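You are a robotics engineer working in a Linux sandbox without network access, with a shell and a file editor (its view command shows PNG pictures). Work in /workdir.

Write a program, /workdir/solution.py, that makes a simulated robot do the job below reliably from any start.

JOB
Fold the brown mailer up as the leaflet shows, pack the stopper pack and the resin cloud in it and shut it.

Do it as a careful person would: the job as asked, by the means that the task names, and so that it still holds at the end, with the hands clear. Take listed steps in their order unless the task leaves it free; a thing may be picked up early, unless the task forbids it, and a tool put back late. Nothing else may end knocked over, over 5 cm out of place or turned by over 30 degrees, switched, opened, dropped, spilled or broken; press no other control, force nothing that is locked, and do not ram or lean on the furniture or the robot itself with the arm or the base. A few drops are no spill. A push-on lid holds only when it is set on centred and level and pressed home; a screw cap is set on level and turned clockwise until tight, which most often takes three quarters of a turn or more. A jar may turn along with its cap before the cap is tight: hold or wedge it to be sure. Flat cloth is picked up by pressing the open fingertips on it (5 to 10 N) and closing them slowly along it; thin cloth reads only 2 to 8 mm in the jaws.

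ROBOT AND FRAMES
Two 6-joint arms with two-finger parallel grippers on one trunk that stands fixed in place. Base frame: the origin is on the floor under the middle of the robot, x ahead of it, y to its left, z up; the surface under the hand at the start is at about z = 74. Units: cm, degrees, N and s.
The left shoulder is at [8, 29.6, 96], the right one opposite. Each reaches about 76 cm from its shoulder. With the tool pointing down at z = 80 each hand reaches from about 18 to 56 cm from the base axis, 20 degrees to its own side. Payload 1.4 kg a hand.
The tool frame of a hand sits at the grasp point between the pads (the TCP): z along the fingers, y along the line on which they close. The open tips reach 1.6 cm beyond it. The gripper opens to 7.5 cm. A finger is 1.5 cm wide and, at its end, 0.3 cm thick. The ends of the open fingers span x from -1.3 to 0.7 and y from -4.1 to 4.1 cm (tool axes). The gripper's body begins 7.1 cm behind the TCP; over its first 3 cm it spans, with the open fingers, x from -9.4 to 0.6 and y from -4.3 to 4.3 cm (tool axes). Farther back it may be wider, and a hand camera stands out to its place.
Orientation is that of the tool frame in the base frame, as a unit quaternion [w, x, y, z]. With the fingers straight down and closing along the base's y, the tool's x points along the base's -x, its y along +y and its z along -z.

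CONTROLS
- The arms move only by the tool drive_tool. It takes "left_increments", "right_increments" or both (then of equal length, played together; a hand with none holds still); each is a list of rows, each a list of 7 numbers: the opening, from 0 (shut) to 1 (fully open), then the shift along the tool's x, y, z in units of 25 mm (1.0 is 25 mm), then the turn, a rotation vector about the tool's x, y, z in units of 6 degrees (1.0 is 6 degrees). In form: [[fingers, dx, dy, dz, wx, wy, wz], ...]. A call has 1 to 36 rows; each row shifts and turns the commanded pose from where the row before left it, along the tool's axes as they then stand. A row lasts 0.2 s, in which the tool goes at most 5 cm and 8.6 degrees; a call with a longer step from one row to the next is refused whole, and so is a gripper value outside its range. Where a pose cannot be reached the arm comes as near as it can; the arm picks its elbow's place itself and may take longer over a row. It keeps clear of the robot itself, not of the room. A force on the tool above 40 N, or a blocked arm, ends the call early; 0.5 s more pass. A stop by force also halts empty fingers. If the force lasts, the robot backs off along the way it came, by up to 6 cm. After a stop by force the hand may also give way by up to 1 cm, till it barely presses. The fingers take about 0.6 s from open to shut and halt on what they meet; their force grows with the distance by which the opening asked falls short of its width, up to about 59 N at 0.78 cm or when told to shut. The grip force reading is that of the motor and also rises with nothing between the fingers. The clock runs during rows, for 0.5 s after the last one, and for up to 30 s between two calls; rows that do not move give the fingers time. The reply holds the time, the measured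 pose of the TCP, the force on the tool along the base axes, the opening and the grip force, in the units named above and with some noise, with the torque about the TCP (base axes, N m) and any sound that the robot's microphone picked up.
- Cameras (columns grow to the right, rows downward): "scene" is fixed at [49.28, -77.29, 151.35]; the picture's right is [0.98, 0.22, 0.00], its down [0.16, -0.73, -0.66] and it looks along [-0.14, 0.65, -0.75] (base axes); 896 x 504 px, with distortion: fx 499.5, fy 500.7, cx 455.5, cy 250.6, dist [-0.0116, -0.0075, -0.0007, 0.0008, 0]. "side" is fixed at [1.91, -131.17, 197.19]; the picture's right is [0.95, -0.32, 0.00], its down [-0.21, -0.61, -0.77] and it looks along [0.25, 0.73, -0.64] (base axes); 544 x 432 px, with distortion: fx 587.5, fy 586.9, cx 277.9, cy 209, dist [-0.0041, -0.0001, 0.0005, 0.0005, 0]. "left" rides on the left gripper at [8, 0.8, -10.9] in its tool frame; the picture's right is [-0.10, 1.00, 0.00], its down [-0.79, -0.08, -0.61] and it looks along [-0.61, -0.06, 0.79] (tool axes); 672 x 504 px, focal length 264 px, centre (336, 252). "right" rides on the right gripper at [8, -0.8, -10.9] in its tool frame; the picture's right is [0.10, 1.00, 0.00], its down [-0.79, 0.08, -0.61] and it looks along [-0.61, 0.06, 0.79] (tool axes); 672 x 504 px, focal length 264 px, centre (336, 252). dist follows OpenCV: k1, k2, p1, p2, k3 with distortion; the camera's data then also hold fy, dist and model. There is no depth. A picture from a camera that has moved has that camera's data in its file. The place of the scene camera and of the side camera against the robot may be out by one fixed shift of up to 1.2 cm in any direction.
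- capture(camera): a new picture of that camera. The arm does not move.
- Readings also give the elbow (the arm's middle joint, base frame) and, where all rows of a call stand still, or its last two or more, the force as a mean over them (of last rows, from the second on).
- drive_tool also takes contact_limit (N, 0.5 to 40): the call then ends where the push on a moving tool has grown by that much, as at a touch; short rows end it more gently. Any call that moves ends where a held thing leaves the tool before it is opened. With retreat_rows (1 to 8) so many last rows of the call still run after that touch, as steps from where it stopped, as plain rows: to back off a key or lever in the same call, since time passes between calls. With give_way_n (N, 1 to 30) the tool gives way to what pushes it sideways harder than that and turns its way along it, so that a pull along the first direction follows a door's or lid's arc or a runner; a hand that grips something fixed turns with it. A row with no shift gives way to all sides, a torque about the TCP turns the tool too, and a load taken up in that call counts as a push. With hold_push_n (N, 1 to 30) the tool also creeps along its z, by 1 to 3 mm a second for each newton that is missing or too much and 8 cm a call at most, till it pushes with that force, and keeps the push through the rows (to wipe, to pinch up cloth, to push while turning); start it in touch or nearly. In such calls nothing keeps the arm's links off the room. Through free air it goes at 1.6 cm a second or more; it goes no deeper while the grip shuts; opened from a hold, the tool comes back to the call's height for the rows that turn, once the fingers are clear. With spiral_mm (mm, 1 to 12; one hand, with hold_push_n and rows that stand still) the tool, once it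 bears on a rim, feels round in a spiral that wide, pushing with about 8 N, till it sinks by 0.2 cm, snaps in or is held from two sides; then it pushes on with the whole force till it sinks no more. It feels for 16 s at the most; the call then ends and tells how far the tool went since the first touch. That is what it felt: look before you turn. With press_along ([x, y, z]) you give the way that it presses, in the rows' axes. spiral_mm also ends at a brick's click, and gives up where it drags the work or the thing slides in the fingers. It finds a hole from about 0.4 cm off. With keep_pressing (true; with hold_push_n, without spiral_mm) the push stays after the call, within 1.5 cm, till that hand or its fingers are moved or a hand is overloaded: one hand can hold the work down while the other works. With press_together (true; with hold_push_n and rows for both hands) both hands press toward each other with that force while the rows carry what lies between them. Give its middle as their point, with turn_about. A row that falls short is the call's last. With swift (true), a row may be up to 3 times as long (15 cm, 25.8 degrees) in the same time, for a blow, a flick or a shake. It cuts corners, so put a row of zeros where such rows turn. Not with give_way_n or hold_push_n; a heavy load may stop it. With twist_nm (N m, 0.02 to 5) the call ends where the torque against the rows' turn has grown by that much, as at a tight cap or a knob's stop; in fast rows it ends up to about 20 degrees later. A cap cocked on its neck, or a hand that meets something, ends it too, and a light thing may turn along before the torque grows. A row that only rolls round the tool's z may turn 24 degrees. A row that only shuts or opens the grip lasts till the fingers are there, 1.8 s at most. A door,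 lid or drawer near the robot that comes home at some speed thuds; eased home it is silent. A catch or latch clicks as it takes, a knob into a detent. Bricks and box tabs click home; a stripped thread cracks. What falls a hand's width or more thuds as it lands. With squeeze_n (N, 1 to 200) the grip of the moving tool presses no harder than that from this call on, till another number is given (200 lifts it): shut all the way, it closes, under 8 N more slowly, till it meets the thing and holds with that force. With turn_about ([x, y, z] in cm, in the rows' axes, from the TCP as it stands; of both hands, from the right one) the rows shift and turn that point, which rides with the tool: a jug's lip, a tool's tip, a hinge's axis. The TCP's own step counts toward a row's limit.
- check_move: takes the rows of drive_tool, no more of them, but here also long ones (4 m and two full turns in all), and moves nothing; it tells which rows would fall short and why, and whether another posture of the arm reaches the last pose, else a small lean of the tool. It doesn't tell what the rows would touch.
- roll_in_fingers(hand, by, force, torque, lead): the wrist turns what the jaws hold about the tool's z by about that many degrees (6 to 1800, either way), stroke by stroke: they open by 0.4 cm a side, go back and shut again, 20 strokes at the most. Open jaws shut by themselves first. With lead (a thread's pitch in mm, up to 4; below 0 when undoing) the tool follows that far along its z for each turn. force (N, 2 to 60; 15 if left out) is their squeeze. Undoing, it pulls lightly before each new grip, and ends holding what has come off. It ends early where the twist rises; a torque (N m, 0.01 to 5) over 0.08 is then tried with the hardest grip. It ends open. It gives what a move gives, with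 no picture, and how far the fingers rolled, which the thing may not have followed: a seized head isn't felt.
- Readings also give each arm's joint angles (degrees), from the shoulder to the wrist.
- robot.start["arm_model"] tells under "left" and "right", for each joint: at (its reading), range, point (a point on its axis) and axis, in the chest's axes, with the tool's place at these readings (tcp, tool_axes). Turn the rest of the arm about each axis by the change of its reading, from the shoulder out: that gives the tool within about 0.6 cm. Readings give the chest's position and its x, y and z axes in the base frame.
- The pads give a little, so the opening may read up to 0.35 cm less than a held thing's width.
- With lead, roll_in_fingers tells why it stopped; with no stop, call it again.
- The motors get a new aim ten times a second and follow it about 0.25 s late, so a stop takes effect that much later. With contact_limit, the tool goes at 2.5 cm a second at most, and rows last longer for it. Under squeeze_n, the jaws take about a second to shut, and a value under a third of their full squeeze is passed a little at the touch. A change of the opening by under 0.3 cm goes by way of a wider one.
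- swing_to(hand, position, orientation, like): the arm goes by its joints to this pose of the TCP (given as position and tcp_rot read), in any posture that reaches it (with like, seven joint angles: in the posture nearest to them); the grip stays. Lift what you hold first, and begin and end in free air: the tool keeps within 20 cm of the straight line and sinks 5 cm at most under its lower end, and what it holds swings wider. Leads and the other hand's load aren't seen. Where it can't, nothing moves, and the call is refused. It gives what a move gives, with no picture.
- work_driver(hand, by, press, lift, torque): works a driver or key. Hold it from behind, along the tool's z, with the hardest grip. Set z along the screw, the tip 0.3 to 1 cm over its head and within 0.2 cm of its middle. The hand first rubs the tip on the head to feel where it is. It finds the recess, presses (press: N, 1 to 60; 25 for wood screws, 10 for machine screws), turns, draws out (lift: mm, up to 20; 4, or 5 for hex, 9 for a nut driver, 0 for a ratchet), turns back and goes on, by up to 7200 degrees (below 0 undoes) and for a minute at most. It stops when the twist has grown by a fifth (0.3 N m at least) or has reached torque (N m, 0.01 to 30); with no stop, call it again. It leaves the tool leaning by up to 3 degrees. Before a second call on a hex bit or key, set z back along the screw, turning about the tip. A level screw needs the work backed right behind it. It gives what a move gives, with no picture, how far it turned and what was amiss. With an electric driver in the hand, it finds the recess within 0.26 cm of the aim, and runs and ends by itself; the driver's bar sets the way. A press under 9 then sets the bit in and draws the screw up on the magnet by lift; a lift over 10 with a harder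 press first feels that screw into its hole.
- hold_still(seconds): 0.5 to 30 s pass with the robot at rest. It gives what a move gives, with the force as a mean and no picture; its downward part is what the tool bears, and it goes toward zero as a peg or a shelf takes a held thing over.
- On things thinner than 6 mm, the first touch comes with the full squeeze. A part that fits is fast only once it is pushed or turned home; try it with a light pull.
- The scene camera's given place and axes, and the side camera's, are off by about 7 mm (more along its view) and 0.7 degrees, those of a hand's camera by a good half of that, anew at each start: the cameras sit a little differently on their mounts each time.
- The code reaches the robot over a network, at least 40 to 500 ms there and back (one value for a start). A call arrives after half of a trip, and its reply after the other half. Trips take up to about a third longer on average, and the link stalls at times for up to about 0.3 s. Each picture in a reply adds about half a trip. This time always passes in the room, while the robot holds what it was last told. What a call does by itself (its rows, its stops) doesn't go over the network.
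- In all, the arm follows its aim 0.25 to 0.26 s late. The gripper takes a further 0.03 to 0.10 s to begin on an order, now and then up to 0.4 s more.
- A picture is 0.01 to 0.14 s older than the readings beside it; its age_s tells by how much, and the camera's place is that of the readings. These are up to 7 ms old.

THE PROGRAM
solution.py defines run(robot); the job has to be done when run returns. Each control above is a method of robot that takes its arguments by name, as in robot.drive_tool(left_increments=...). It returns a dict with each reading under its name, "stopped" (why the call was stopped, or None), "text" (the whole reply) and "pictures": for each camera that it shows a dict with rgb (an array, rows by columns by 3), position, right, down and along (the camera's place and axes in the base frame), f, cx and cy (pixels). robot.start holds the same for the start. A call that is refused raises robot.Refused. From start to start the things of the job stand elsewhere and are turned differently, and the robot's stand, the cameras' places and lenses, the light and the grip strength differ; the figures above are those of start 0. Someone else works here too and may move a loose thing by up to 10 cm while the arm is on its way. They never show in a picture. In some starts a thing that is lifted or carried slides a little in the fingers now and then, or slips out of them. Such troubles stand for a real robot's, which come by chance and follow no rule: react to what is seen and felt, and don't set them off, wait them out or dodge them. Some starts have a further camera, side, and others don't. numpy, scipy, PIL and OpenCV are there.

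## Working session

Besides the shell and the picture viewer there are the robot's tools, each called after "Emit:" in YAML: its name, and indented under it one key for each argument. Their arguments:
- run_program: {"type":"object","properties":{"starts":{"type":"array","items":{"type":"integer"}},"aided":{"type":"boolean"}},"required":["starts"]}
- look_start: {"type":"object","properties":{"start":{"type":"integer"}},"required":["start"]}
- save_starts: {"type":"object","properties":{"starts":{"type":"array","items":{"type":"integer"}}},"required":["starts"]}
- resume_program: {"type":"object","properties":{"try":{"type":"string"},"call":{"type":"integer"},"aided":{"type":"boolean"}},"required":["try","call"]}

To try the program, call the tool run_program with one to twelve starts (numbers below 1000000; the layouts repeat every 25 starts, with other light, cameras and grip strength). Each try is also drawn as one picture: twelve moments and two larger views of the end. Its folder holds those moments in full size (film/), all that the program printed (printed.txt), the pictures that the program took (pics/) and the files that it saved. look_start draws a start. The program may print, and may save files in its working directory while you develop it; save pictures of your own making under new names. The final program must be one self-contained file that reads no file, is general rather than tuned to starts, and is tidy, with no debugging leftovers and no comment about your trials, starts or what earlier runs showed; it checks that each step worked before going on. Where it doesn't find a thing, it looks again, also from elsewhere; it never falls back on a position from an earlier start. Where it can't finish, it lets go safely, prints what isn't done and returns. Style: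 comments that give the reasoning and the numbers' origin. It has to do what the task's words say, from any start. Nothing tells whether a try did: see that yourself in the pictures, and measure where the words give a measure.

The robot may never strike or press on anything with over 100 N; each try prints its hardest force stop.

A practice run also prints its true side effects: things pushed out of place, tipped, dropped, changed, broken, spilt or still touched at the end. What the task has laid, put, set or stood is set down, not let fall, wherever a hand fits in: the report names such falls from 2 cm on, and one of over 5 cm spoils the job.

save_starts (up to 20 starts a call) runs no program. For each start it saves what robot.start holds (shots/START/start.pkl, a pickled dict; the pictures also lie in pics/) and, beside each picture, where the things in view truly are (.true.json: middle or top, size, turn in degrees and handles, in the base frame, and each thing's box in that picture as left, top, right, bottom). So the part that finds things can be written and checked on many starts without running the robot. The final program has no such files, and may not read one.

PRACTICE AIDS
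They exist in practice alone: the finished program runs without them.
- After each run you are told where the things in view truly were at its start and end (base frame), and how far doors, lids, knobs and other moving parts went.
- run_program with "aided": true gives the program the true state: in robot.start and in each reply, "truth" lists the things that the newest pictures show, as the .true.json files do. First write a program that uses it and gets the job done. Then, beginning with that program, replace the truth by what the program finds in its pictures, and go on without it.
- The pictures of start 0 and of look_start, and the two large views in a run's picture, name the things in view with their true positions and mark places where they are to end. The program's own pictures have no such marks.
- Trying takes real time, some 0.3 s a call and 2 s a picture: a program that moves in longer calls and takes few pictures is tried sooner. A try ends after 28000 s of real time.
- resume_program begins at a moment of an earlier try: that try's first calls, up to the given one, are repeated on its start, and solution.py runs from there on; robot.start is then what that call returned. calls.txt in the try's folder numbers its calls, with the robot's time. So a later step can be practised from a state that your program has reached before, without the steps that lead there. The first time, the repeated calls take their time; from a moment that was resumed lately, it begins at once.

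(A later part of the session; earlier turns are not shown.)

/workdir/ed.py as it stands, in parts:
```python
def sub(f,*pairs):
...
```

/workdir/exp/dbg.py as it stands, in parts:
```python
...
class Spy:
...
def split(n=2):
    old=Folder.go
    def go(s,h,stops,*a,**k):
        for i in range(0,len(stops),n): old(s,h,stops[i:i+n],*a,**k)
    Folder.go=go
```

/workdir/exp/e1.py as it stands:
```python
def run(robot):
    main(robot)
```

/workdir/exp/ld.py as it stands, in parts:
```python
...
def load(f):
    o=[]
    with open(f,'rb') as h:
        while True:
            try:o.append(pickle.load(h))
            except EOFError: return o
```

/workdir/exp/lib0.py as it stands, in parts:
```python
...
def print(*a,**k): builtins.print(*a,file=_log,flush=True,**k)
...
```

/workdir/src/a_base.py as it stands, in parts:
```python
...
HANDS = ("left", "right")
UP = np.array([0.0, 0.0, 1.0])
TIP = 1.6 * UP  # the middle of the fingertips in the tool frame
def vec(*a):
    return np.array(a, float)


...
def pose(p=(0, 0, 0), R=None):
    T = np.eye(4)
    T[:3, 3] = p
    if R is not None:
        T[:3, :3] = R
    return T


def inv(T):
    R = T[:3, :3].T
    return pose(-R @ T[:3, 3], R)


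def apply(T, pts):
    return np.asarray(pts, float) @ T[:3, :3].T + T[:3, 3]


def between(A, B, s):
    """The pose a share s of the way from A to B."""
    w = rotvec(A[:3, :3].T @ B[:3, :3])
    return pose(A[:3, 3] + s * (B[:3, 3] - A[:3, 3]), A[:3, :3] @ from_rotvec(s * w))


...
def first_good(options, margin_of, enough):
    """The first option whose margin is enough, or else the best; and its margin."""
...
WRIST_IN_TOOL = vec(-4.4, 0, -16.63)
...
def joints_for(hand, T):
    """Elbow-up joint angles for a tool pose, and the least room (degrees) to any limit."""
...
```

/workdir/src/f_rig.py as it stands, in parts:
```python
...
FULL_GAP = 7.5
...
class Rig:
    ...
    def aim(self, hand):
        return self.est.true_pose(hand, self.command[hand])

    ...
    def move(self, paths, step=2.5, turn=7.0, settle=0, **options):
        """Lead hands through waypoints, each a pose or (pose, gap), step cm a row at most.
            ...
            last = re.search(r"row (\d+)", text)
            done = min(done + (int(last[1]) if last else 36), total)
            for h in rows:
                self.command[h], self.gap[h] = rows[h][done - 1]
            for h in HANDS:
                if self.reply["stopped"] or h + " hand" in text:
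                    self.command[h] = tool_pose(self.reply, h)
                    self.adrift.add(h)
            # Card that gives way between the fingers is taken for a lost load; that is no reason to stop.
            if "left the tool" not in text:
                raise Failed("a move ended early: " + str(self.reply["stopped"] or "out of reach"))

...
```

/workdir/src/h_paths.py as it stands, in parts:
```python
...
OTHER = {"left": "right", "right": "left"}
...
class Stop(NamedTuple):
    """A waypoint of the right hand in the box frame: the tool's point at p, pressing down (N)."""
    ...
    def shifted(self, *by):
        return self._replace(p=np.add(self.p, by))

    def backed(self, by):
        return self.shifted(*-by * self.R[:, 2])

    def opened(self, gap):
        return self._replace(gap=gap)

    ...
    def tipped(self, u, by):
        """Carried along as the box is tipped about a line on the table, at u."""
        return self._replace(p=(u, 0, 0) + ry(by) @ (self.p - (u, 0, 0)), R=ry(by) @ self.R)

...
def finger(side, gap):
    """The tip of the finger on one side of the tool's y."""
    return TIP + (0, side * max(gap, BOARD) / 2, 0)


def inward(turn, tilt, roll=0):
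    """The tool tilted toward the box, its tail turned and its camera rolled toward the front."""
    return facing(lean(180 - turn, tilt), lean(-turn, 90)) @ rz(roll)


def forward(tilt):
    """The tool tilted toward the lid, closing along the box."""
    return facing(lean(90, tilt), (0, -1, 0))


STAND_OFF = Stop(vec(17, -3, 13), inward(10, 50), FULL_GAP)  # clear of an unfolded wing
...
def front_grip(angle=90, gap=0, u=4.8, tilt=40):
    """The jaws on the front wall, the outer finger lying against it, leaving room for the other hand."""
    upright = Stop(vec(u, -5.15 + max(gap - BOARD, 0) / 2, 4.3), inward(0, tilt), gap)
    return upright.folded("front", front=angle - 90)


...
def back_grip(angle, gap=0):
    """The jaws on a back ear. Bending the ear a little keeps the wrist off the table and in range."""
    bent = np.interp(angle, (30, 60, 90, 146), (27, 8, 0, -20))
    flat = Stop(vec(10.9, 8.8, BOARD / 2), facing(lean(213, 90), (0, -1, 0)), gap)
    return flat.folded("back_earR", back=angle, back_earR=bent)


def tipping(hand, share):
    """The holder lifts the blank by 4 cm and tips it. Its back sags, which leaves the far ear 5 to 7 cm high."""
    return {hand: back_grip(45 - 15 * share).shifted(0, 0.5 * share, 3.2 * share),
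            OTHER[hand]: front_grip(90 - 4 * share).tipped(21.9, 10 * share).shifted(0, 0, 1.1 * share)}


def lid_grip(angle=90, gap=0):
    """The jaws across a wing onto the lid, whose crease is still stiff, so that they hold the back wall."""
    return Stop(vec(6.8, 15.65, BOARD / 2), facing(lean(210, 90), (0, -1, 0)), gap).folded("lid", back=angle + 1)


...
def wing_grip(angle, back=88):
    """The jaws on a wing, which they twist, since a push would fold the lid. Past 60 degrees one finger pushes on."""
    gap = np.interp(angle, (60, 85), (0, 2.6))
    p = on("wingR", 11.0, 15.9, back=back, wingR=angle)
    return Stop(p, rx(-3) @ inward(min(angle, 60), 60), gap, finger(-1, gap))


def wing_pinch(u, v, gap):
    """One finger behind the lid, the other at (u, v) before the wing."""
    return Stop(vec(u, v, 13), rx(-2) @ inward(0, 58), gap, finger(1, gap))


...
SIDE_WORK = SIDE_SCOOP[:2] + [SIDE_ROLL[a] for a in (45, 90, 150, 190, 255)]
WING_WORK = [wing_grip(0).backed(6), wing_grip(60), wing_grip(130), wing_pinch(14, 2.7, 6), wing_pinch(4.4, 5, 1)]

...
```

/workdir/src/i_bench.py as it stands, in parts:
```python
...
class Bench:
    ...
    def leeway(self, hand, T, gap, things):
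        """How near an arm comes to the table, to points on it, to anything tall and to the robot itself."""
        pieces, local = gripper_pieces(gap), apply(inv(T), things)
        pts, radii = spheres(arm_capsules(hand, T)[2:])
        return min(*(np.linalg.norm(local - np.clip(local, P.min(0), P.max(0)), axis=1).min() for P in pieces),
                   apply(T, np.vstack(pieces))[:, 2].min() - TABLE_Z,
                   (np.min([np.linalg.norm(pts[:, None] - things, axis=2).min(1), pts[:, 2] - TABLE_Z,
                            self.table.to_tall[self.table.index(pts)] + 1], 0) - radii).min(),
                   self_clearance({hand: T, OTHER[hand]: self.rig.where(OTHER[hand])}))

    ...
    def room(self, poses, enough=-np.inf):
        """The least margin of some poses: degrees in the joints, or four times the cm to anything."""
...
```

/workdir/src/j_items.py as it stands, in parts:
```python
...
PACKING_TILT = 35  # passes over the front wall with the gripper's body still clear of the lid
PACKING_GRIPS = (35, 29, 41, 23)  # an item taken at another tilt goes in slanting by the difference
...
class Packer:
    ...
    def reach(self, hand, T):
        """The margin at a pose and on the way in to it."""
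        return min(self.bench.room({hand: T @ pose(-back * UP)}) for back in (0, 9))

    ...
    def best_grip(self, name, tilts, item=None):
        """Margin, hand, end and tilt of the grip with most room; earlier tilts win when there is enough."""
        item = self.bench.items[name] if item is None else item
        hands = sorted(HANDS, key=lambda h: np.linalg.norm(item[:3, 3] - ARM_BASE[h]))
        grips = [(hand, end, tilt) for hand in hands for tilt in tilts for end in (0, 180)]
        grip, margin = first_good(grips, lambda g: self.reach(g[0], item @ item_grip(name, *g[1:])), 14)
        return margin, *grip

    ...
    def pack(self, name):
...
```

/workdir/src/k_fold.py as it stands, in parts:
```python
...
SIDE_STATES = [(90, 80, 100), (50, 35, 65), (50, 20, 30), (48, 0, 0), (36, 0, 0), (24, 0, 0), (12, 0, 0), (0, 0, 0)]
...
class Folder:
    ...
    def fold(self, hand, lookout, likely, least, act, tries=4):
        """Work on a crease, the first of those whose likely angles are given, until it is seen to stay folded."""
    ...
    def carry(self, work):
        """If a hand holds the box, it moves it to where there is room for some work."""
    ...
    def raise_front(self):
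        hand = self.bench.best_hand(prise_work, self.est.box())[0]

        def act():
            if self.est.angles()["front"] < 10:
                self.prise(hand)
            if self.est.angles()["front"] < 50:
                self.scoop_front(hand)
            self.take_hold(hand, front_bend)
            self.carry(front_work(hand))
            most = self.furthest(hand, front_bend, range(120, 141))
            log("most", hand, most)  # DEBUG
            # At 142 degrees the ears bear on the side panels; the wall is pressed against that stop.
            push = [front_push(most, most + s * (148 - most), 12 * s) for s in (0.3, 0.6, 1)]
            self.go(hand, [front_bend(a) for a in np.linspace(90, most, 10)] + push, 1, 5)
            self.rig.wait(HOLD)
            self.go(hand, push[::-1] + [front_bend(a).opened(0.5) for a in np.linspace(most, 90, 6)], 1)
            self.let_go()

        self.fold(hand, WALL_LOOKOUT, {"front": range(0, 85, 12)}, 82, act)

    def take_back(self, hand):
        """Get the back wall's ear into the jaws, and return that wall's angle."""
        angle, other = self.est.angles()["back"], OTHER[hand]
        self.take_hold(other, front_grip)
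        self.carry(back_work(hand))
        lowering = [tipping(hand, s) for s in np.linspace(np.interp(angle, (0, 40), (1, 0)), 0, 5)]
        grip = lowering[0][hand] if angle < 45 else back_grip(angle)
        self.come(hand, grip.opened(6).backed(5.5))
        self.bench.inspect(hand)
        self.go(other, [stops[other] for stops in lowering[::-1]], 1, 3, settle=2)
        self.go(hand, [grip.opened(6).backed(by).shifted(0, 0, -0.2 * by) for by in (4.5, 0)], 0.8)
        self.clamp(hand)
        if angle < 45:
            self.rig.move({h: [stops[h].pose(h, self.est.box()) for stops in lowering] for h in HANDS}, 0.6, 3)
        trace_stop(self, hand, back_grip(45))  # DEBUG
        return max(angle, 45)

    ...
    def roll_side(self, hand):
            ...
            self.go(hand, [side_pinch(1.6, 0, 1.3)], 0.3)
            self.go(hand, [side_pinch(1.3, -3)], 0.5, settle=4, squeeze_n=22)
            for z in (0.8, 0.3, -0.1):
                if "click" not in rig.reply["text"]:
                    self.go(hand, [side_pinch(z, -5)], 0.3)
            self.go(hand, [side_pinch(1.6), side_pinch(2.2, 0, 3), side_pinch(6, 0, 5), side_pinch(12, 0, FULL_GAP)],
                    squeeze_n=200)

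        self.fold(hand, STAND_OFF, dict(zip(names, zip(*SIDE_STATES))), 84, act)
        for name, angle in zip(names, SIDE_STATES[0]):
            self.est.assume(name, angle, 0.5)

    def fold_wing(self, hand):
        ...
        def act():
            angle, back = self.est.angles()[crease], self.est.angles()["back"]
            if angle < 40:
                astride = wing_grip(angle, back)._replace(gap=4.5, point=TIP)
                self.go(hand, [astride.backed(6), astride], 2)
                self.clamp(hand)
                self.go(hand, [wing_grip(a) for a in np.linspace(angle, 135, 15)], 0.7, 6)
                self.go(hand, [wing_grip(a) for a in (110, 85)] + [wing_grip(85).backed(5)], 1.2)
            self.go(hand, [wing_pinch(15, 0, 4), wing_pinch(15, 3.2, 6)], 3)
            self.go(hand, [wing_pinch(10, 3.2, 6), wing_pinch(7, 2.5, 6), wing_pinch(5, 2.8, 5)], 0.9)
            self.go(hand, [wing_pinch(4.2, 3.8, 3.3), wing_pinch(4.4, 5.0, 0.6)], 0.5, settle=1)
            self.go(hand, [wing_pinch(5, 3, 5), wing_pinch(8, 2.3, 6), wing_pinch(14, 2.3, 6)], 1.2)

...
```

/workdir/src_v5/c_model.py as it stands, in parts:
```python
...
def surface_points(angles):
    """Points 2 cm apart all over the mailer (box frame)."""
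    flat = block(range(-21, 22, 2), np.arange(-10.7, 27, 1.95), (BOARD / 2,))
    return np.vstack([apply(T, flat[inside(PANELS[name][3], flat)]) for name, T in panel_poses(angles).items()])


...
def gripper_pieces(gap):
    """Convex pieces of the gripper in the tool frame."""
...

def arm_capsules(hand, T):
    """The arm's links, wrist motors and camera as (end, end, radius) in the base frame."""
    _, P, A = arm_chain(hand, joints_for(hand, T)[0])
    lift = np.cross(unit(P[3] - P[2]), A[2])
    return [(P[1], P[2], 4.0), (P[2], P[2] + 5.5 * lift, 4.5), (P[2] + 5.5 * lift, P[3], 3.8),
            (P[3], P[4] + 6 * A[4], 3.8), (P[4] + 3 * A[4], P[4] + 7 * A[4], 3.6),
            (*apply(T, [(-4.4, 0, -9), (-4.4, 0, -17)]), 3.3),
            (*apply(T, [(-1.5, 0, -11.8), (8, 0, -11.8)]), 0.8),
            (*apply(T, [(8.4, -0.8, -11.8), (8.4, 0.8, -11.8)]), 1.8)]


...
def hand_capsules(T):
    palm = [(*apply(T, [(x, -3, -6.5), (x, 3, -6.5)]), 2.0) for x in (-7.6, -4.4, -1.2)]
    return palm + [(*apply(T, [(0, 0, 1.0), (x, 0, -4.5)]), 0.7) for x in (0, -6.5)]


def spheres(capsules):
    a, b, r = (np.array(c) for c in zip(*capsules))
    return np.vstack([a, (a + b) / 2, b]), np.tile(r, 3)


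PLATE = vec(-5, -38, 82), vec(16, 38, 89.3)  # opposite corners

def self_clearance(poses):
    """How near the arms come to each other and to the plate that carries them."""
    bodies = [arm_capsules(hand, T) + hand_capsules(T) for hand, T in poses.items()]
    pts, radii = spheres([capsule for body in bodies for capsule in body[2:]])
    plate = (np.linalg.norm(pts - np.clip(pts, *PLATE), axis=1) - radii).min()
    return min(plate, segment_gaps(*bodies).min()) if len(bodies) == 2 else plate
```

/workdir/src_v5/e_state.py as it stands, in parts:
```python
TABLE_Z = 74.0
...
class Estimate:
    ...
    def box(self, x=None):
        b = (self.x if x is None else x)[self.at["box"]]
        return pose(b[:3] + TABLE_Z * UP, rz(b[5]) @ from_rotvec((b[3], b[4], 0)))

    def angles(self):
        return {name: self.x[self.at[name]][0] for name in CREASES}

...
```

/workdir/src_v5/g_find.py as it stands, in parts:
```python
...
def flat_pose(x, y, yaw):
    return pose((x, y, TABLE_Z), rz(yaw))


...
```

```bash
cd /workdir && cat > exp/pf.py <<'E'
import sys,re,pickle,collections
for f in 'a_base b_cam c_model'.split(): exec(open(f'src/{f}.py').read())
np.set_printoptions(precision=1,suppress=True,linewidth=200)
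D=pickle.load(open('runs/079_start3/probe.pkl','rb'))
free=[(h,T) for h,T,t in D if 'every' in t]
hit=[(h,T,*map(float,re.search(r'short by (\S+) cm and (\S+)',t).groups())) for h,T,t in D if 'every' not in t]
print('free min clearance',np.percentile([min(self_clearance({h:pose(z*UP)@T}) for z in range(0,21,1)) for h,T in free],[0,2,5,10,25,50]))
print('free end clearance',np.percentile([self_clearance({h:T}) for h,T in free],[0,2,5,10,25,50]))
C=np.array([min(self_clearance({h:pose(z*UP)@T}) for z in range(0,21,1)) for h,T,s,d in hit])
print('hit',np.percentile(C,[50,75,90,95,98,100]))
for i in np.argsort(-C)[:30:2]:
    h,T,s,d=hit[i]; U=pose(s*UP)@T; print(h[0],C[i].round(1),s,d,T[:3,3],'cam',apply(T,(8.4,0,-11.8)),'wrist',apply(T,WRIST_IN_TOOL),joints_for(h,T)[0].round())
E
python3 exp/pf.py
```

```text
free min clearance [-0.9  0.4  1.   1.8  3.1  4.6]
free end clearance [-0.9  0.4  1.1  1.9  3.3  4.7]
hit [-0.7  1.2  3.9  5.2  6.   6.7]
l 6.7 6.7 0.0 [19.5 50.4 76. ] cam [ 5.2 48.  77.5] wrist [10.  48.8 90.3] [ 78.  16.  71. -20. -44.  59.]
l 6.6 5.9 0.0 [15.6 49.9 76. ] cam [ 2.5 48.5 82.1] wrist [11.2 49.4 92.6] [ 75.  10.  65.   4. -27.  66.]
r 6.3 6.4 0.0 [ 15.4 -49.   76. ] cam [ 24.1 -42.3  85.4] wrist [ 15.2 -49.1  93.2] [-64.  12.  60.  16. -14.  78.]
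r 5.7 6.4 0.0 [ 10.7 -49.7  76. ] cam [ 22.3 -43.4  82. ] wrist [ 14.7 -47.6  92.6] [-64.  11.  63.  14. -30.  87.]
r 5.5 7.6 0.0 [ 13.  -48.6  76. ] cam [  1.5 -46.5  84.6] wrist [ 12.  -48.4  93.2] [-72.   7.  66.   8.  16. -60.]
l 5.4 8.6 0.0 [16.8 48.7 76. ] cam [ 3.2 46.9 80.7] wrist [10.8 47.9 92.1] [ 75.   9.  70.  -4. -32.  63.]
l 5.2 6.6 0.0 [20.6 47.  76. ] cam [ 9.1 52.2 83. ] wrist [17.7 48.3 92.9] [ 57.  13.  59.  14. -25.  81.]
l 4.9 9.2 0.0 [17.9 48.  76. ] cam [ 3.8 47.5 79.4] wrist [10.3 47.7 91.5] [ 76.  11.  71.  -5. -39.  69.]
r 4.7 6.5 0.0 [  8.9 -49.1  76. ] cam [ -2.2 -52.6  84.6] wrist [  8.  -49.4  93.2] [ -84.   10.   62.   22.   18. -102.]
r 4.5 8.2 0.0 [ 14.7 -58.5  76. ] cam [ 12.2 -44.5  78.8] wrist [ 13.3 -50.4  91.1] [-70.  19.  71. -43.  -7.   7.]
r 4.4 9.5 0.0 [ 17.3 -47.7  76. ] cam [  6.6 -52.8  84.2] wrist [ 15.9 -48.3  93.1] [-62.  12.  60.  17.  20. -87.]
l 4.2 2.7 0.0 [18.2 56.  76. ] cam [17.2 43.9 83.9] wrist [18.  54.  93.1] [ 63.  18.  52.  -0.   8. -20.]
l 3.9 8.7 0.0 [17.7 47.8 76. ] cam [ 3.9 44.5 78.9] wrist [ 9.8 45.9 91.2] [ 77.   9.  78. -19. -38.  55.]
l 3.6 11.9 0.0 [11.4 46.7 76. ] cam [-1.9 47.  81.8] wrist [ 6.6 46.8 92.5] [ 88.   7.  69.  14. -31.  89.]
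l 3.5 1.4 0.0 [18.4 48.5 76. ] cam [ 8.3 44.  85.3] wrist [18.5 48.6 93.2] [56. 12. 60.  6. -8. 31.]
```

```bash
cd /workdir && cat >> exp/pf.py <<'E'
S=[]
for h,T,t in D:
    P=[spheres((arm_capsules(h,pose(z*UP)@T)+hand_capsules(pose(z*UP)@T))[2:]) for z in range(0,21,1)]
    S.append((np.vstack([p for p,r in P]),np.hstack([r for p,r in P])))
y=np.array(['every' not in t for h,T,t in D]); R=[]
for X in (15,16,17,18):
  for Y in (38,40,41,42,43,44,45,46):
    for Z in (78,80,82,84):
        lo,hi=vec(-5,-Y,Z),vec(X,Y,89.3)
        c=np.array([(np.linalg.norm(p-np.clip(p,lo,hi),axis=1)-r).min() for p,r in S])
        e,t=min((np.sum((c<t)!=y),t) for t in np.arange(-2,3,.25)); R.append((e,X,Y,Z,t,c[y].max().round(1),c[~y].min().round(1)))
for r in sorted(R)[:12]: print(*r)
E
python3 exp/pf.py | tail -12
```

```text
30 16 44 78 0.75 2.0 -1.8
30 16 44 80 0.75 2.0 -1.8
30 16 44 82 0.75 2.0 -1.8
30 16 44 84 0.75 2.0 -1.8
31 15 43 78 1.75 3.0 -1.0
31 15 43 80 1.75 3.0 -1.0
31 15 43 82 1.75 3.0 -1.0
31 15 43 84 1.75 3.0 -1.0
31 16 43 78 1.25 2.0 -1.0
31 16 43 80 1.25 2.0 -1.0
31 16 43 82 1.25 2.0 -1.0
31 16 43 84 1.25 2.0 -1.0
```

```bash
cd /workdir && f() { sed -E 's/ (frontE|backE)[LR]:[^ ]*//g' | cut -c1-170; }; ./lw 77/3 earsL sideL | f | head -26; ./lw 77/3 sideL sideR | f | tail -14; ./lw 77/15 earsL | f | head -22 | tail -9; sed -n '/^def fit_edges/,$p' src/d_fit.py
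```

```text
#### 077_start3
@earsL 230 t=610
spot [42 15 -76] -> [42 16 -90] 18 -33
234 r [8.7 -5.8 8.9] [-0.2 -0.2 0 ] F [-5 4 -2] g 4.5
235 r [16.6 8.2 14.8] [-0.1 -0.1 0.4] F [0 0 2] g 4.0
236 42.9 15.9 -89 err 0.1 -0.5 1 m 185/188
237 r [6.8 7.3 10.8] [0 -0.1 0.1] F [5 -9 1] g 3.5
239 r [6.8 5 10.6] [-0.2 0 0.3] F [-1 7 3] g 0.2
spot [43 16 -89] -> [42 16 -80] 18 8
241 l [17 -3 13] [0 -0.2 -0.2] F [-2 -1 1] g 7.5
242 41.5 16.4 -80 err -0.3 -0.6 1 m 202/202
== fold outerL 0
243 l [25.3 -1 2.5] [-0.3 -0.1 0.1] F [-3 -2 2] g 0.0
245 l [20.7 -1 1.7] [-0.3 -0.2 -0.1] F [0 0 -4] g 0.0
248 l [6.8 -1 2 ] [-0.5 0.3 0.3] F [-1 -3 12] g 2.4
249 l [8.5 -1 1.6] [-0.7 0.3 0.6] F [2 -10 25] g 1.7
250 l [8.5 -1 1.3] [-0.7 0.2 0.6] F [3 -10 28] g 1.7
251 >>row 2 l force on the tool passed its limit at 40 N (the readings are from after the stop); the commanded pose is now the measured one
failed: a move ended early: stopped in row 2 (left hand): the force on the tool passed its limit at 40 N (the readings are from after the stop); the commanded pose is now
253 r [6.8 5 10.6] [-0.1 0.1 0.3] F [-1 8 3] g 0.2
255 l [17 -3 13] [0.1 0 -0.1] F [1 4 -2] g 7.5
256 41.1 16.5 -79 err -0.1 -0.6 1 tilt 1 outerL:50~1(51) topL:38~4(53) innerL:69~4(55) m 155/161
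== fold outerL 1
257 l [15.2 -1 3.3] [-0.1 -0.2 0.1] F [0 -1 3] g 7.5
258 l [9.2 -1 3.3] [0.1 0 0 ] F [3 3 -2] g 7.5
362 r [20.7 -1 1.7] [0.2 -0.1 -0.1] F [0 3 -2] g 0.0
365 r [6.8 -1 2 ] [-0.1 0.5 0.7] F [-2 1 7] g 2.3
366 r [8.5 -1 1.6] [-0.3 0.5 1 ] F [-1 0 15] g 1.7
367 r [8.5 -1 1.3] [-0.4 0.5 1.2] F [6 -7 16] g 1.7
368 r [8.5 -1 0.8] [-0.4 0.5 1.6] F [6 -7 22] g 1.8
369 r [8.5 -1 0.3] [-0.3 0.5 2 ] F [5 -7 28] g 1.7
370 r [8.5 -1 -0.1] [-0.1 0.4 1.9] F [6 -10 28] g 1.7
371 >>row 2 r force on the tool passed its limit at 40 N (the readings are from after the stop); the commanded pose is now the measured one
failed: a move ended early: stopped in row 2 (right hand): the force on the tool passed its limit at 40 N (the readings are from after the stop); the commanded pose is no
373 l [4.8 -5.2 4.3] [-0.2 0.2 0.3] F [2 -4 5] g 0.2
375 r [17 -3 13] [0 -0.2 -0.1] F [0 7 -1] g 7.5
376 40.1 17.5 -76 err 0.0 -0.6 0 topL:80~1(88) innerL:100~1(91) outerR:91~2(90?) topR:73~5(70) innerR:100~6(109?) m 172/174
@sideR 376 t=927

168 l [25.3 -1 2.5] [0 -0.2 0 ] F [-2 -2 3] g 0.0
170 l [20.7 -1 1.7] [0 -0.1 -0.2] F [-1 0 -4] g 0.0
173 l [6.8 -1 2 ] [-0.4 0.3 0.2] F [1 -1 2] g 3.7
174 l [8.5 -1 1.6] [-0.3 0.4 0.4] F [-3 0 14] g 0.9
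175 l [8.5 -1 1.3] [-0.4 0.3 0.4] F [3 -5 11] g 0.9
176 l [8.5 -1 0.8] [-0.4 0.2 0.7] F [4 -9 24] g 1.0
177 >> heard: click
177 l [8.5 -1 0.3] [-0.2 0.1 0.8] F [4 -10 28] g 1.0
178 l [8.5 -1 12 ] [0.1 -0.2 -0.3] F [0 1 -4] g 7.5
def fit_edges(view, camera, angles, prior, reaches):
    """Fit a change (camera pose in the box frame, then crease angles) to the edges in a view."""
    def place(x):
        return nudged(camera, x), {name: angles[name] + d for name, d in zip(CREASES, x[6:])}

    x = np.zeros(len(prior))
    info = firm = np.linalg.inv(prior)
    matches = np.zeros(0)
    for reach in reaches:
        owner, local, uv, normal = view.visible_edges(*place(x))
        if not len(owner):
            break
        scores = view.edge_scores(uv, normal, reach)
        # The three best peaks on each normal stay candidates, placed to a fraction of a pixel.
        before, mid, after = scores[:, :-2], scores[:, 1:-1], scores[:, 2:]
        peaks = np.where((mid >= before) & (mid > after) & (mid > 0.15), mid, 0)
        fine = np.clip((after - before) / (2 * (2 * mid - before - after) + 1e-9), -0.5, 0.5)
        best = np.argsort(-peaks, 1)[:, :3]
        peaks = np.take_along_axis(peaks, best, 1)
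        spots = np.take_along_axis(np.arange(1 - reach, reach) + fine, best, 1)

        def offsets(x):
            moved, folded = place(x)
            poses = np.array(list(panel_poses(folded).values()))
            P = np.einsum("nij,nj->ni", poses[owner, :3, :3], local) + poses[owner, :3, 3]
            return np.sum((view.pic.project(P, moved) - uv) * normal, 1)

        J = np.array([offsets(x + 0.01 * e) / 0.01 for e in np.eye(len(x))]).T
        dx = np.zeros(len(x))
        for scale in np.maximum(reach * vec(0.8, 0.6, 0.45, 0.3, 0.22, 0.15), 1.0):
            w = peaks ** 2 * np.exp(-0.5 * ((spots - (J @ dx)[:, None]) / scale) ** 2)
            total = w.sum(1)
            target = (w * spots).sum(1) / (total + 1e-12)
            # Neighbouring points share their errors, so each counts a sixth.
            weight = total / (total + 0.03) / scale ** 2 / 6
            info = J.T @ (J * weight[:, None]) + firm
            dx = np.linalg.solve(info, J.T @ (weight * target) - firm @ x)
        x = x + dx
        matches = ((np.abs(spots - (J @ dx)[:, None]) < 1.8) * peaks).max(1)
    # A real edge scores about 0.6, grain and creases 0.2.
    merit = np.sum(2 * np.minimum(matches, 0.5) - 0.6) + view.brown_cover(*place(x)) / 2 - x @ firm @ x / 2
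    return Fit(merit, x, np.linalg.inv(info), matches)
```

```bash
cd /workdir && cp -r src src_v6 && head -22 src/a_base.py && python3 - <<'E'
from ed import sub
sub('f','''            # Card that gives way between the fingers is taken for a lost load; that is no reason to stop.
            if "left the tool" not in text:
''','''            # Card that gives way between the fingers is taken for a lost load; that is no reason to stop,
            # nor is a row that falls short by no more than the soft arm gives.
            short = re.search(r"short by (\\S+) cm and (\\S+)", text)
            grazed = short and not self.reply["stopped"] and float(short[1]) < 1.2 and float(short[2]) < 8
            if not grazed and "left the tool" not in text:
''')
sub('c','vec(-5, -38, 82), vec(16, 38, 89.3)','vec(-5, -44, 82), vec(16, 44, 89.3)',
'''def arm_capsules(''','''def gripper_clearance(T, gap, points):
    """How near the gripper comes to some points."""
    local = apply(inv(T), points)
    return min(np.linalg.norm(local - np.clip(local, P.min(0), P.max(0)), axis=1).min(initial=99) for P in gripper_pieces(gap))


def arm_capsules(''')
sub('i','''        pieces, local = gripper_pieces(gap), apply(inv(T), things)
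''','','''min(*(np.linalg.norm(local - np.clip(local, P.min(0), P.max(0)), axis=1).min() for P in pieces),
                   apply(T, np.vstack(pieces))[:, 2].min() - TABLE_Z,''','''min(gripper_clearance(T, gap, things), apply(T, np.vstack(gripper_pieces(gap)))[:, 2].min() - TABLE_Z,''')
sub('h','inward(min(angle, 60), 60)','inward(np.clip(angle, 0, 60), 60)',
'WING_WORK = [wing_grip(0).backed(6), wing_grip(60), wing_grip(130), wing_pinch(14, 2.7, 6), wing_pinch(4.4, 5, 1)]',
'''WING_WORK = [wing_grip(-10, 84).backed(6), wing_grip(-10, 84), wing_grip(60), wing_grip(130),
             wing_pinch(14, 2.7, 6), wing_pinch(4.4, 5, 1)]''',
('def tipping(','def lid_grip'),'''def tipping(hand, share, lift=1.1):
    """The holder tips the blank and lifts it. Its back sags, which leaves the far ear 3.5 to 7 cm high."""
    return {hand: back_grip(45 - 15 * share).shifted(0, 0.5 * share, 2.4 * share),
            OTHER[hand]: front_grip(90 - 4 * share).tipped(21.9, 10 * share).shifted(0, 0, lift * share)}


''')
sub('k','astride = wing_grip(angle, back)._replace(gap=4.5, point=TIP)','astride = wing_grip(angle, back)._replace(gap=6.5, point=TIP)',
'def take_back(self, hand):','def take_back(self, hand, lift):','[tipping(hand, s) for s in','[tipping(hand, s, lift) for s in',
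'grip = lowering[0][hand] if angle < 45 else back_grip(angle)','grip = (lowering[0][hand] if angle < 45 else back_grip(angle)).opened(FULL_GAP)',
'grip.opened(6).backed(5.5)','grip.backed(5.5)','grip.opened(6).backed(by)','grip.backed(by)',
'''self.est.box())[0]

        def act():
            self.go(hand, [back_grip(a) for a in np.linspace(self.take_back(hand), 90, 6)], 1, 5)''','''self.est.box())[0]
        lifts = iter((1.1, 3.5, 0, 2.3))  # if the ear is missed, it is offered at another height

        def act():
            self.go(hand, [back_grip(a) for a in np.linspace(self.take_back(hand, next(lifts)), 90, 6)], 1, 5)''',
'''        self.fold(hand, STAND_OFF, dict(zip(names, zip(*SIDE_STATES))), 84, act)''','''        # A side whose tab has not taken springs back to about 50 degrees.
        self.fold(hand, STAND_OFF, dict(zip(names, zip(*SIDE_STATES))), 74, act)''')
E
grep -n "def lid_grip" -B4 src/h_paths.py; cat ed.py; python3 - <<'E'
import glob
for f in sorted(glob.glob('/workdir/src/*.py')): exec(open(f).read())
B=flat_pose(46,0,-70)
for lab,s in (('tip',tipping('left',1)['left']),('back',tipping('left',1)['left'].backed(4.5).shifted(0,0,-.9)),('45',back_grip(45)),('60',back_grip(60)),('80',back_grip(80))):
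  for g in (6,7.5):
    T=s.pose('left',B); pts,r=spheres(arm_capsules('left',T)[2:])
    print(lab,g,[round(apply(T,P)[:,2].min()-74,1) for P in gripper_pieces(g)],(pts[:,2]-r-74).min().round(1),[apply(inv(B)@T,finger(k,g)).round(1) for k in(-1,1)])
E
```

```text
import re
from contextlib import suppress
from typing import NamedTuple

import numpy as np
import cv2
from scipy.optimize import least_squares
from scipy.spatial.transform import Rotation

HANDS = ("left", "right")
UP = np.array([0.0, 0.0, 1.0])
TIP = 1.6 * UP  # the middle of the fingertips in the tool frame


def vec(*a):
    return np.array(a, float)


def unit(v):
    v = np.asarray(v, float)
    return v / np.linalg.norm(v)

127-    return {hand: back_grip(45 - 15 * share).shifted(0, 0.5 * share, 2.4 * share),
128-            OTHER[hand]: front_grip(90 - 4 * share).tipped(21.9, 10 * share).shifted(0, 0, lift * share)}
129-
130-
131:def lid_grip(angle=90, gap=0):
def sub(f,*pairs):
    f='/workdir/'+(f if '/' in f else 'src/'+[n for n in __import__('os').listdir('/workdir/src') if n.startswith(f+'_')][0]); s=open(f).read()
    for a,b in zip(pairs[::2],pairs[1::2]):
        if isinstance(a,tuple):
            assert s.count(a[0])==1,(f,a[0],s.count(a[0])); i=s.index(a[0]); j=s.index(a[1],i+1) if a[1] else len(s); s=s[:i]+b+s[j:]
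        else:
            assert s.count(a)==1,(f,a,s.count(a)); s=s.replace(a,b)
    open(f,'w').write(s)
tip 6 [np.float64(5.9), np.float64(9.3), np.float64(7.5), np.float64(9.1), np.float64(10.3), np.float64(11.0), np.float64(2.7), np.float64(3.8), np.float64(4.2), np.float64(4.2)] 9.2 [array([-9.3,  6.9,  7.6]), array([-12. ,   9.6,   3. ])]
tip 7.5 [np.float64(5.9), np.float64(9.3), np.float64(8.1), np.float64(9.7), np.float64(10.8), np.float64(11.6), np.float64(2.1), np.float64(3.2), np.float64(3.6), np.float64(3.6)] 9.2 [array([-8.9,  6.6,  8.2]), array([-12.3,   9.9,   2.4])]
back 6 [np.float64(7.7), np.float64(11.1), np.float64(9.3), np.float64(10.9), np.float64(12.1), np.float64(12.9), np.float64(4.5), np.float64(5.6), np.float64(6.0), np.float64(6.0)] 11.1 [array([-12.6,   8.2,   9.4]), array([-15.4,  10.9,   4.8])]
back 7.5 [np.float64(7.7), np.float64(11.1), np.float64(9.9), np.float64(11.5), np.float64(12.6), np.float64(13.4), np.float64(3.9), np.float64(5.0), np.float64(5.4), np.float64(5.4)] 11.1 [array([-12.3,   7.9,  10. ]), array([-15.7,  11.2,   4.2])]
45 6 [np.float64(3.8), np.float64(7.5), np.float64(5.0), np.float64(6.4), np.float64(7.5), np.float64(8.3), np.float64(0.8), np.float64(1.8), np.float64(2.2), np.float64(2.3)] 4.4 [array([-9.9,  5.2,  5.3]), array([-11.7,   9.2,   1.2])]
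45 7.5 [np.float64(3.8), np.float64(7.5), np.float64(5.5), np.float64(6.9), np.float64(8.0), np.float64(8.8), np.float64(0.3), np.float64(1.3), np.float64(1.7), np.float64(1.7)] 4.4 [array([-9.7,  4.7,  5.8]), array([-11.9,   9.7,   0.7])]
60 6 [np.float64(4.5), np.float64(8.2), np.float64(4.6), np.float64(5.9), np.float64(6.9), np.float64(7.6), np.float64(1.5), np.float64(2.5), np.float64(3.0), np.float64(3.2)] 2.6 [array([-10.5,   4.1,   5. ]), array([-11.3,   9.3,   2. ])]
60 7.5 [np.float64(4.5), np.float64(8.2), np.float64(5.0), np.float64(6.3), np.float64(7.3), np.float64(8.0), np.float64(1.1), np.float64(2.2), np.float64(2.6), np.float64(2.8)] 2.6 [array([-10.4,   3.5,   5.3]), array([-11.4,   9.9,   1.6])]
80 6 [np.float64(6.2), np.float64(9.8), np.float64(3.9), np.float64(5.2), np.float64(6.2), np.float64(6.9), np.float64(2.8), np.float64(4.0), np.float64(4.8), np.float64(5.4)] 2.2 [array([-10.8,   2.7,   4.3]), array([-11. ,   8.6,   3.2])]
80 7.5 [np.float64(6.2), np.float64(9.8), np.float64(4.0), np.float64(5.3), np.float64(6.3), np.float64(7.0), np.float64(2.7), np.float64(3.9), np.float64(4.7), np.float64(5.2)] 2.2 [array([-10.7,   2. ,   4.4]), array([-11.1,   9.4,   3.1])]
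```

```bash
cd /workdir && sed -n 1,52p src/c_model.py; sed -n '/^def first_good/,/^def /p' src/a_base.py; sed -n '/^ITEMS/,/^class Table/p' src/g_find.py
```

```text
BOARD = 0.3


def build_panels():
    """The blank lying flat: u to its right, v toward the lid, origin under the floor's middle.

    name -> (parent, point on the crease, way the panel sticks out, outline, free edges)."""
    def mirrored(half):
        return half + [(-u, v) for u, v in half[::-1]]

    def both_ends(half):
        return half + [(u, -v) for u, v in half[::-1]]

    notch = [(1.05 * cosd(a), -11.4 + 1.05 * sind(a)) for a in (0, 36, 72)]
    corner = [(5.2 + 2 * cosd(a), 25.0 + 2 * sind(a)) for a in (0, 30, 60, 90)]
    panels = {
        "floor": (None, (0, 0), (0, 1), mirrored([(8.84, -5.15), (8.84, 5.15)]), []),
        "front": ("floor", (0, -5.15), (0, -1), mirrored([(8.6, -5.15), (8.6, -11.4)] + notch), range(1, 8)),
        "back": ("floor", (0, 5.15), (0, 1), mirrored([(8.6, 5.15), (8.6, 11.45)]), []),
        "lid": ("back", (0, 11.45), (0, 1), mirrored([(7.7, 11.45), (7.7, 21.43)]), []),
        "tuck": ("lid", (0, 21.43), (0, 1), mirrored([(7.2, 21.43)] + corner), range(9)),
    }
    ear = [(8.5, 5.42), (12.8, 5.42), (13.27, 5.9), (13.27, 9.58), (10.7, 11.0), (8.5, 11.1)]
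    wing = [(7.7, 11.6), (8.6, 11.7), (10.0, 12.4), (11.5, 13.8), (12.9, 15.9), (12.9, 18.8), (7.7, 20.9)]
    for side, s in (("L", -1), ("R", 1)):
        for name, parent, outline, free in (
                ("front_ear", "front", [(u, -v) for u, v in ear], range(5)),
                ("back_ear", "back", ear, range(5)),
                ("wing", "lid", wing, range(6)),
                ("outer", "floor", both_ends([(8.84, 5.15), (15.14, 5.15)]), (0, 2)),
                ("top", "outer" + side, both_ends([(15.14, 4.8), (15.81, 4.8)]), (0, 2)),
                ("inner", "top" + side, both_ends([(15.81, 4.77), (21.9, 4.5)]), range(3))):
            panels[name + side] = (parent, (s * outline[0][0], 0), (s, 0), [(s * u, v) for u, v in outline], free)
    return {name: (parent, vec(*at, BOARD / 2), vec(*out, 0), np.array(outline, float), list(free))
            for name, (parent, at, out, outline, free) in panels.items()}


PANELS = build_panels()
CREASES = list(PANELS)[1:]


def panel_poses(angles):
    """For each panel the motion from its flat place to its folded one (box frame)."""
    poses = {}
    for name, (parent, at, out, _, _) in PANELS.items():
        if parent is None:
            poses[name] = np.eye(4)
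        else:
            R = rot((out[1], -out[0], 0), angles.get(name, 0.0))
            poses[name] = poses[parent] @ pose(at - R @ at, R)
def first_good(options, margin_of, enough):
    """The first option whose margin is enough, or else the best; and its margin."""
    best = None, -np.inf
    for option in options:
        best = max(best, (option, margin_of(option)), key=lambda pair: pair[1])
        if best[1] >= enough:
            break
    return best


def wrap(a):
ITEMS = {"stopper pack": vec(8.0, 4.5, 2.0), "resin cloud": vec(8.2, 4.8, 1.8)}  # length, width, height


def flat_pose(x, y, yaw):
    return pose((x, y, TABLE_Z), rz(yaw))


def yaw_of(T):
    return atan2d(T[1, 0], T[0, 0])


def placed(spots, pts):
    """Box-frame points in the base frame, for each spot (x, y, yaw)."""
    x, y, yaw = np.asarray(spots, float).T[..., None]
    c, s = cosd(yaw), sind(yaw)
    u, v, z = np.asarray(pts, float).T
    return np.stack([x + c * u - s * v, y + s * u + c * v, TABLE_Z + z + 0 * x], -1)


def search_mailer(views, angles, spots):
    """The spot, near one of those given, at which most of the mailer falls on card colour in all views."""
    pts = surface_points(angles)
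    evidence = [cv2.GaussianBlur((2 * v.coloured("card") - 1).astype(np.float32) * (v.blocked == 0), (0, 0), 2)
                for v in views]
    for image in evidence:
        image[[0, -1]] = image[:, [0, -1]] = 0

    def scores(spots):
        P = placed(spots, pts)
        return sum(sample(image, v.pic.project(P)).mean(1) for v, image in zip(views, evidence))

    best = spots[np.argsort(-scores(spots))[:8]]
    for size in (1, 0.5, 0.25):
        near = (best[:, None] + size * block((-2, 0, 2), (-2, 0, 2), (-7, 0, 7))).reshape(-1, 3)
        best = near[np.argsort(-scores(near))[:8]]
    return flat_pose(*best[0])


def spot_item(view, name):
    """An item's pose on the table (x along its length) and how well its size fits, or None."""
    length, width, height = ITEMS[name]
    mask = cv2.morphologyEx(view.coloured(name).astype(np.uint8), cv2.MORPH_OPEN, np.ones((3, 3)))
    mask = cv2.morphologyEx(mask, cv2.MORPH_CLOSE, np.ones((7, 7)))
    found = []
    for contour in cv2.findContours(mask, cv2.RETR_EXTERNAL, cv2.CHAIN_APPROX_NONE)[0]:
        if cv2.contourArea(contour) < 60 or view.shows(contour[:, 0]).mean() < 0.9:
            continue
        # The outline takes in the sides too; the footprint is what it covers at both top and bottom.
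        hull = cv2.convexHull(contour)[:, 0]
        area, foot = cv2.intersectConvexConvex(
            *(cv2.convexHull(view.pic.on_plane(hull, TABLE_Z + z).astype(np.float32)) for z in (0.1, height)))
        if area < 10:
            continue
        foot = foot[:, 0].astype(float)
        yaw = min(range(180), key=lambda a: np.ptp(foot @ (-sind(a), cosd(a))))
        local = foot @ rz(yaw)[:2, :2]
        middle = rz(yaw)[:2, :2] @ (local.min(0) + local.max(0)) / 2
        misfit = np.abs(np.log(np.ptp(local, axis=0) / (length, width))).max()
        if misfit < 0.3 and min(np.linalg.norm(middle - ARM_BASE[h][:2]) for h in HANDS) < 80:
            found.append((flat_pose(*middle, yaw), misfit))
    return min(found, key=lambda f: f[1], default=None)


def widened(mask, size):
    return cv2.dilate(mask.astype(np.uint8), np.ones((size, size))) > 0


def signed_distance(mask):
    """Cells to the nearest marked one, below zero within the marked ones."""
    outside, within = (cv2.distanceTransform(m.astype(np.uint8), cv2.DIST_L2, 5) for m in (~mask, mask))
    return np.minimum(outside, 99) - within


class Table:
```

```bash
cd /workdir && python3 - <<'E'
from ed import sub
sub('k','shifted(0, 0, -0.2 * by)','shifted(0, 0, -0.3 * by)')
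sub('j','''class Packer:
''','''PACK_WORK = [{hand: Stop(vec(u, -3, z), forward(PACKING_TILT))} for hand in HANDS for u, z in ((19, 4), (0, 10))]


def skirting(hand, A, B):
    """Poses on the way from A to B, moved ahead as far as they need to pass the robot's plate."""
    return [first_good((pose((x, 0, 0)) @ between(A, B, s) for x in range(9)), lambda T: self_clearance({hand: T}), 2.5)[0]
            for s in (0.25, 0.5, 0.75)]


class Packer:
''',
'''        return min(self.bench.room({hand: T @ pose(-back * UP)}) for back in (0, 9))
''','''        walls = surface_points(self.est.angles())
        walls = apply(self.est.box(), walls[walls[:, 2] > 1.5])
        return min(min(self.bench.room({hand: P}), 8 * gripper_clearance(P, FULL_GAP, walls)) for P in (T, T @ pose(-9 * UP)))
''',
'''                rig.move({hand: T @ grip}, np.clip(length / 5, 0.5, 2.5))
''','''                detour = skirting(hand, rig.aim(hand), T @ grip) if length > 10 and T[2, 3] < TABLE_Z + 5 else []
                rig.move({hand: detour + [T @ grip]}, np.clip(length / 5, 0.5, 2.5))
''',
'''        bench = self.bench
        for _ in range(7):
            margin, hand, end, tilt = self.best_grip(name, PACKING_GRIPS)''','''        bench = self.bench
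        for _ in range(9):
            margin, hand, end, tilt = self.best_grip(name, PACKING_GRIPS)''',
'if margin < 4:','if margin < 6:','if margin < 5:','if margin < 6:','PACKING_GRIPS)[0] < 7:','PACKING_GRIPS)[0] < 9:',
'''self.reach(hand, T @ grip) > 8''','''self.reach(hand, T @ grip) > 10''','PACKING_GRIPS[1])) > 8','PACKING_GRIPS[1])) > 10')
sub('l','''    def pack(self):
''','''    def pack(self):
        self.folder.carry(PACK_WORK)
''','except Failed as why:','except (Failed, ValueError) as why:')
E
cat drys; ./mk exp/e1.py && timeout 500 ./drys 3 19 24 2>&1 | tail -30 | cut -c1-250
```

```text
#!/bin/bash
export OMP_NUM_THREADS=1; cd /workdir; for s in "$@"; do echo $s; done | xargs -P2 -I{} sh -c './dry {} 2>&1 | grep -v "^ *[~^]*$" | tail -4 | cut -c1-900'
3 [733s cpu43] @survey spot[ 36 8 -30]:-29 spot[ 38 16 -95]:9 grip stopper pack 17 left 0 35 grip to [30. 56.] 10.3 grip resin cloud -6 left 180 -12 !! close 13 -1.8 !! close 14 -1.0 !! close 15 -1.8 grip resin cloud 14 left 180 12 grip to [16. 58.] 
19 [738s cpu50] @survey spot[ 44 22 -55]:11 spot[ 34 10 -30]:-32 spot[ 42 20 -60]:6 spot[ 46 14 -105]:1 spot[ 44 20 -60]:11 grip stopper pack 1 left 180 48 grip stopper pack 18 left 180 35 grip to [56. 60.] 9.2 @clear spot[ 44 22 -55]:11 spot[ 34 10 
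24 [748s cpu35] @survey spot[ 46 0 -50]:9 spot[ 34 2 -45]:-15 grip stopper pack 25 left 180 35 grip to [28. 60.] 9.6 grip resin cloud 13 left 0 0 grip to [14. 54.] 15.1 @clear spot[ 46 0 -50]:9 spot[ 34 2 -45]:-15 spot[ 46 0 -50]:9 most left 140 @fro
```

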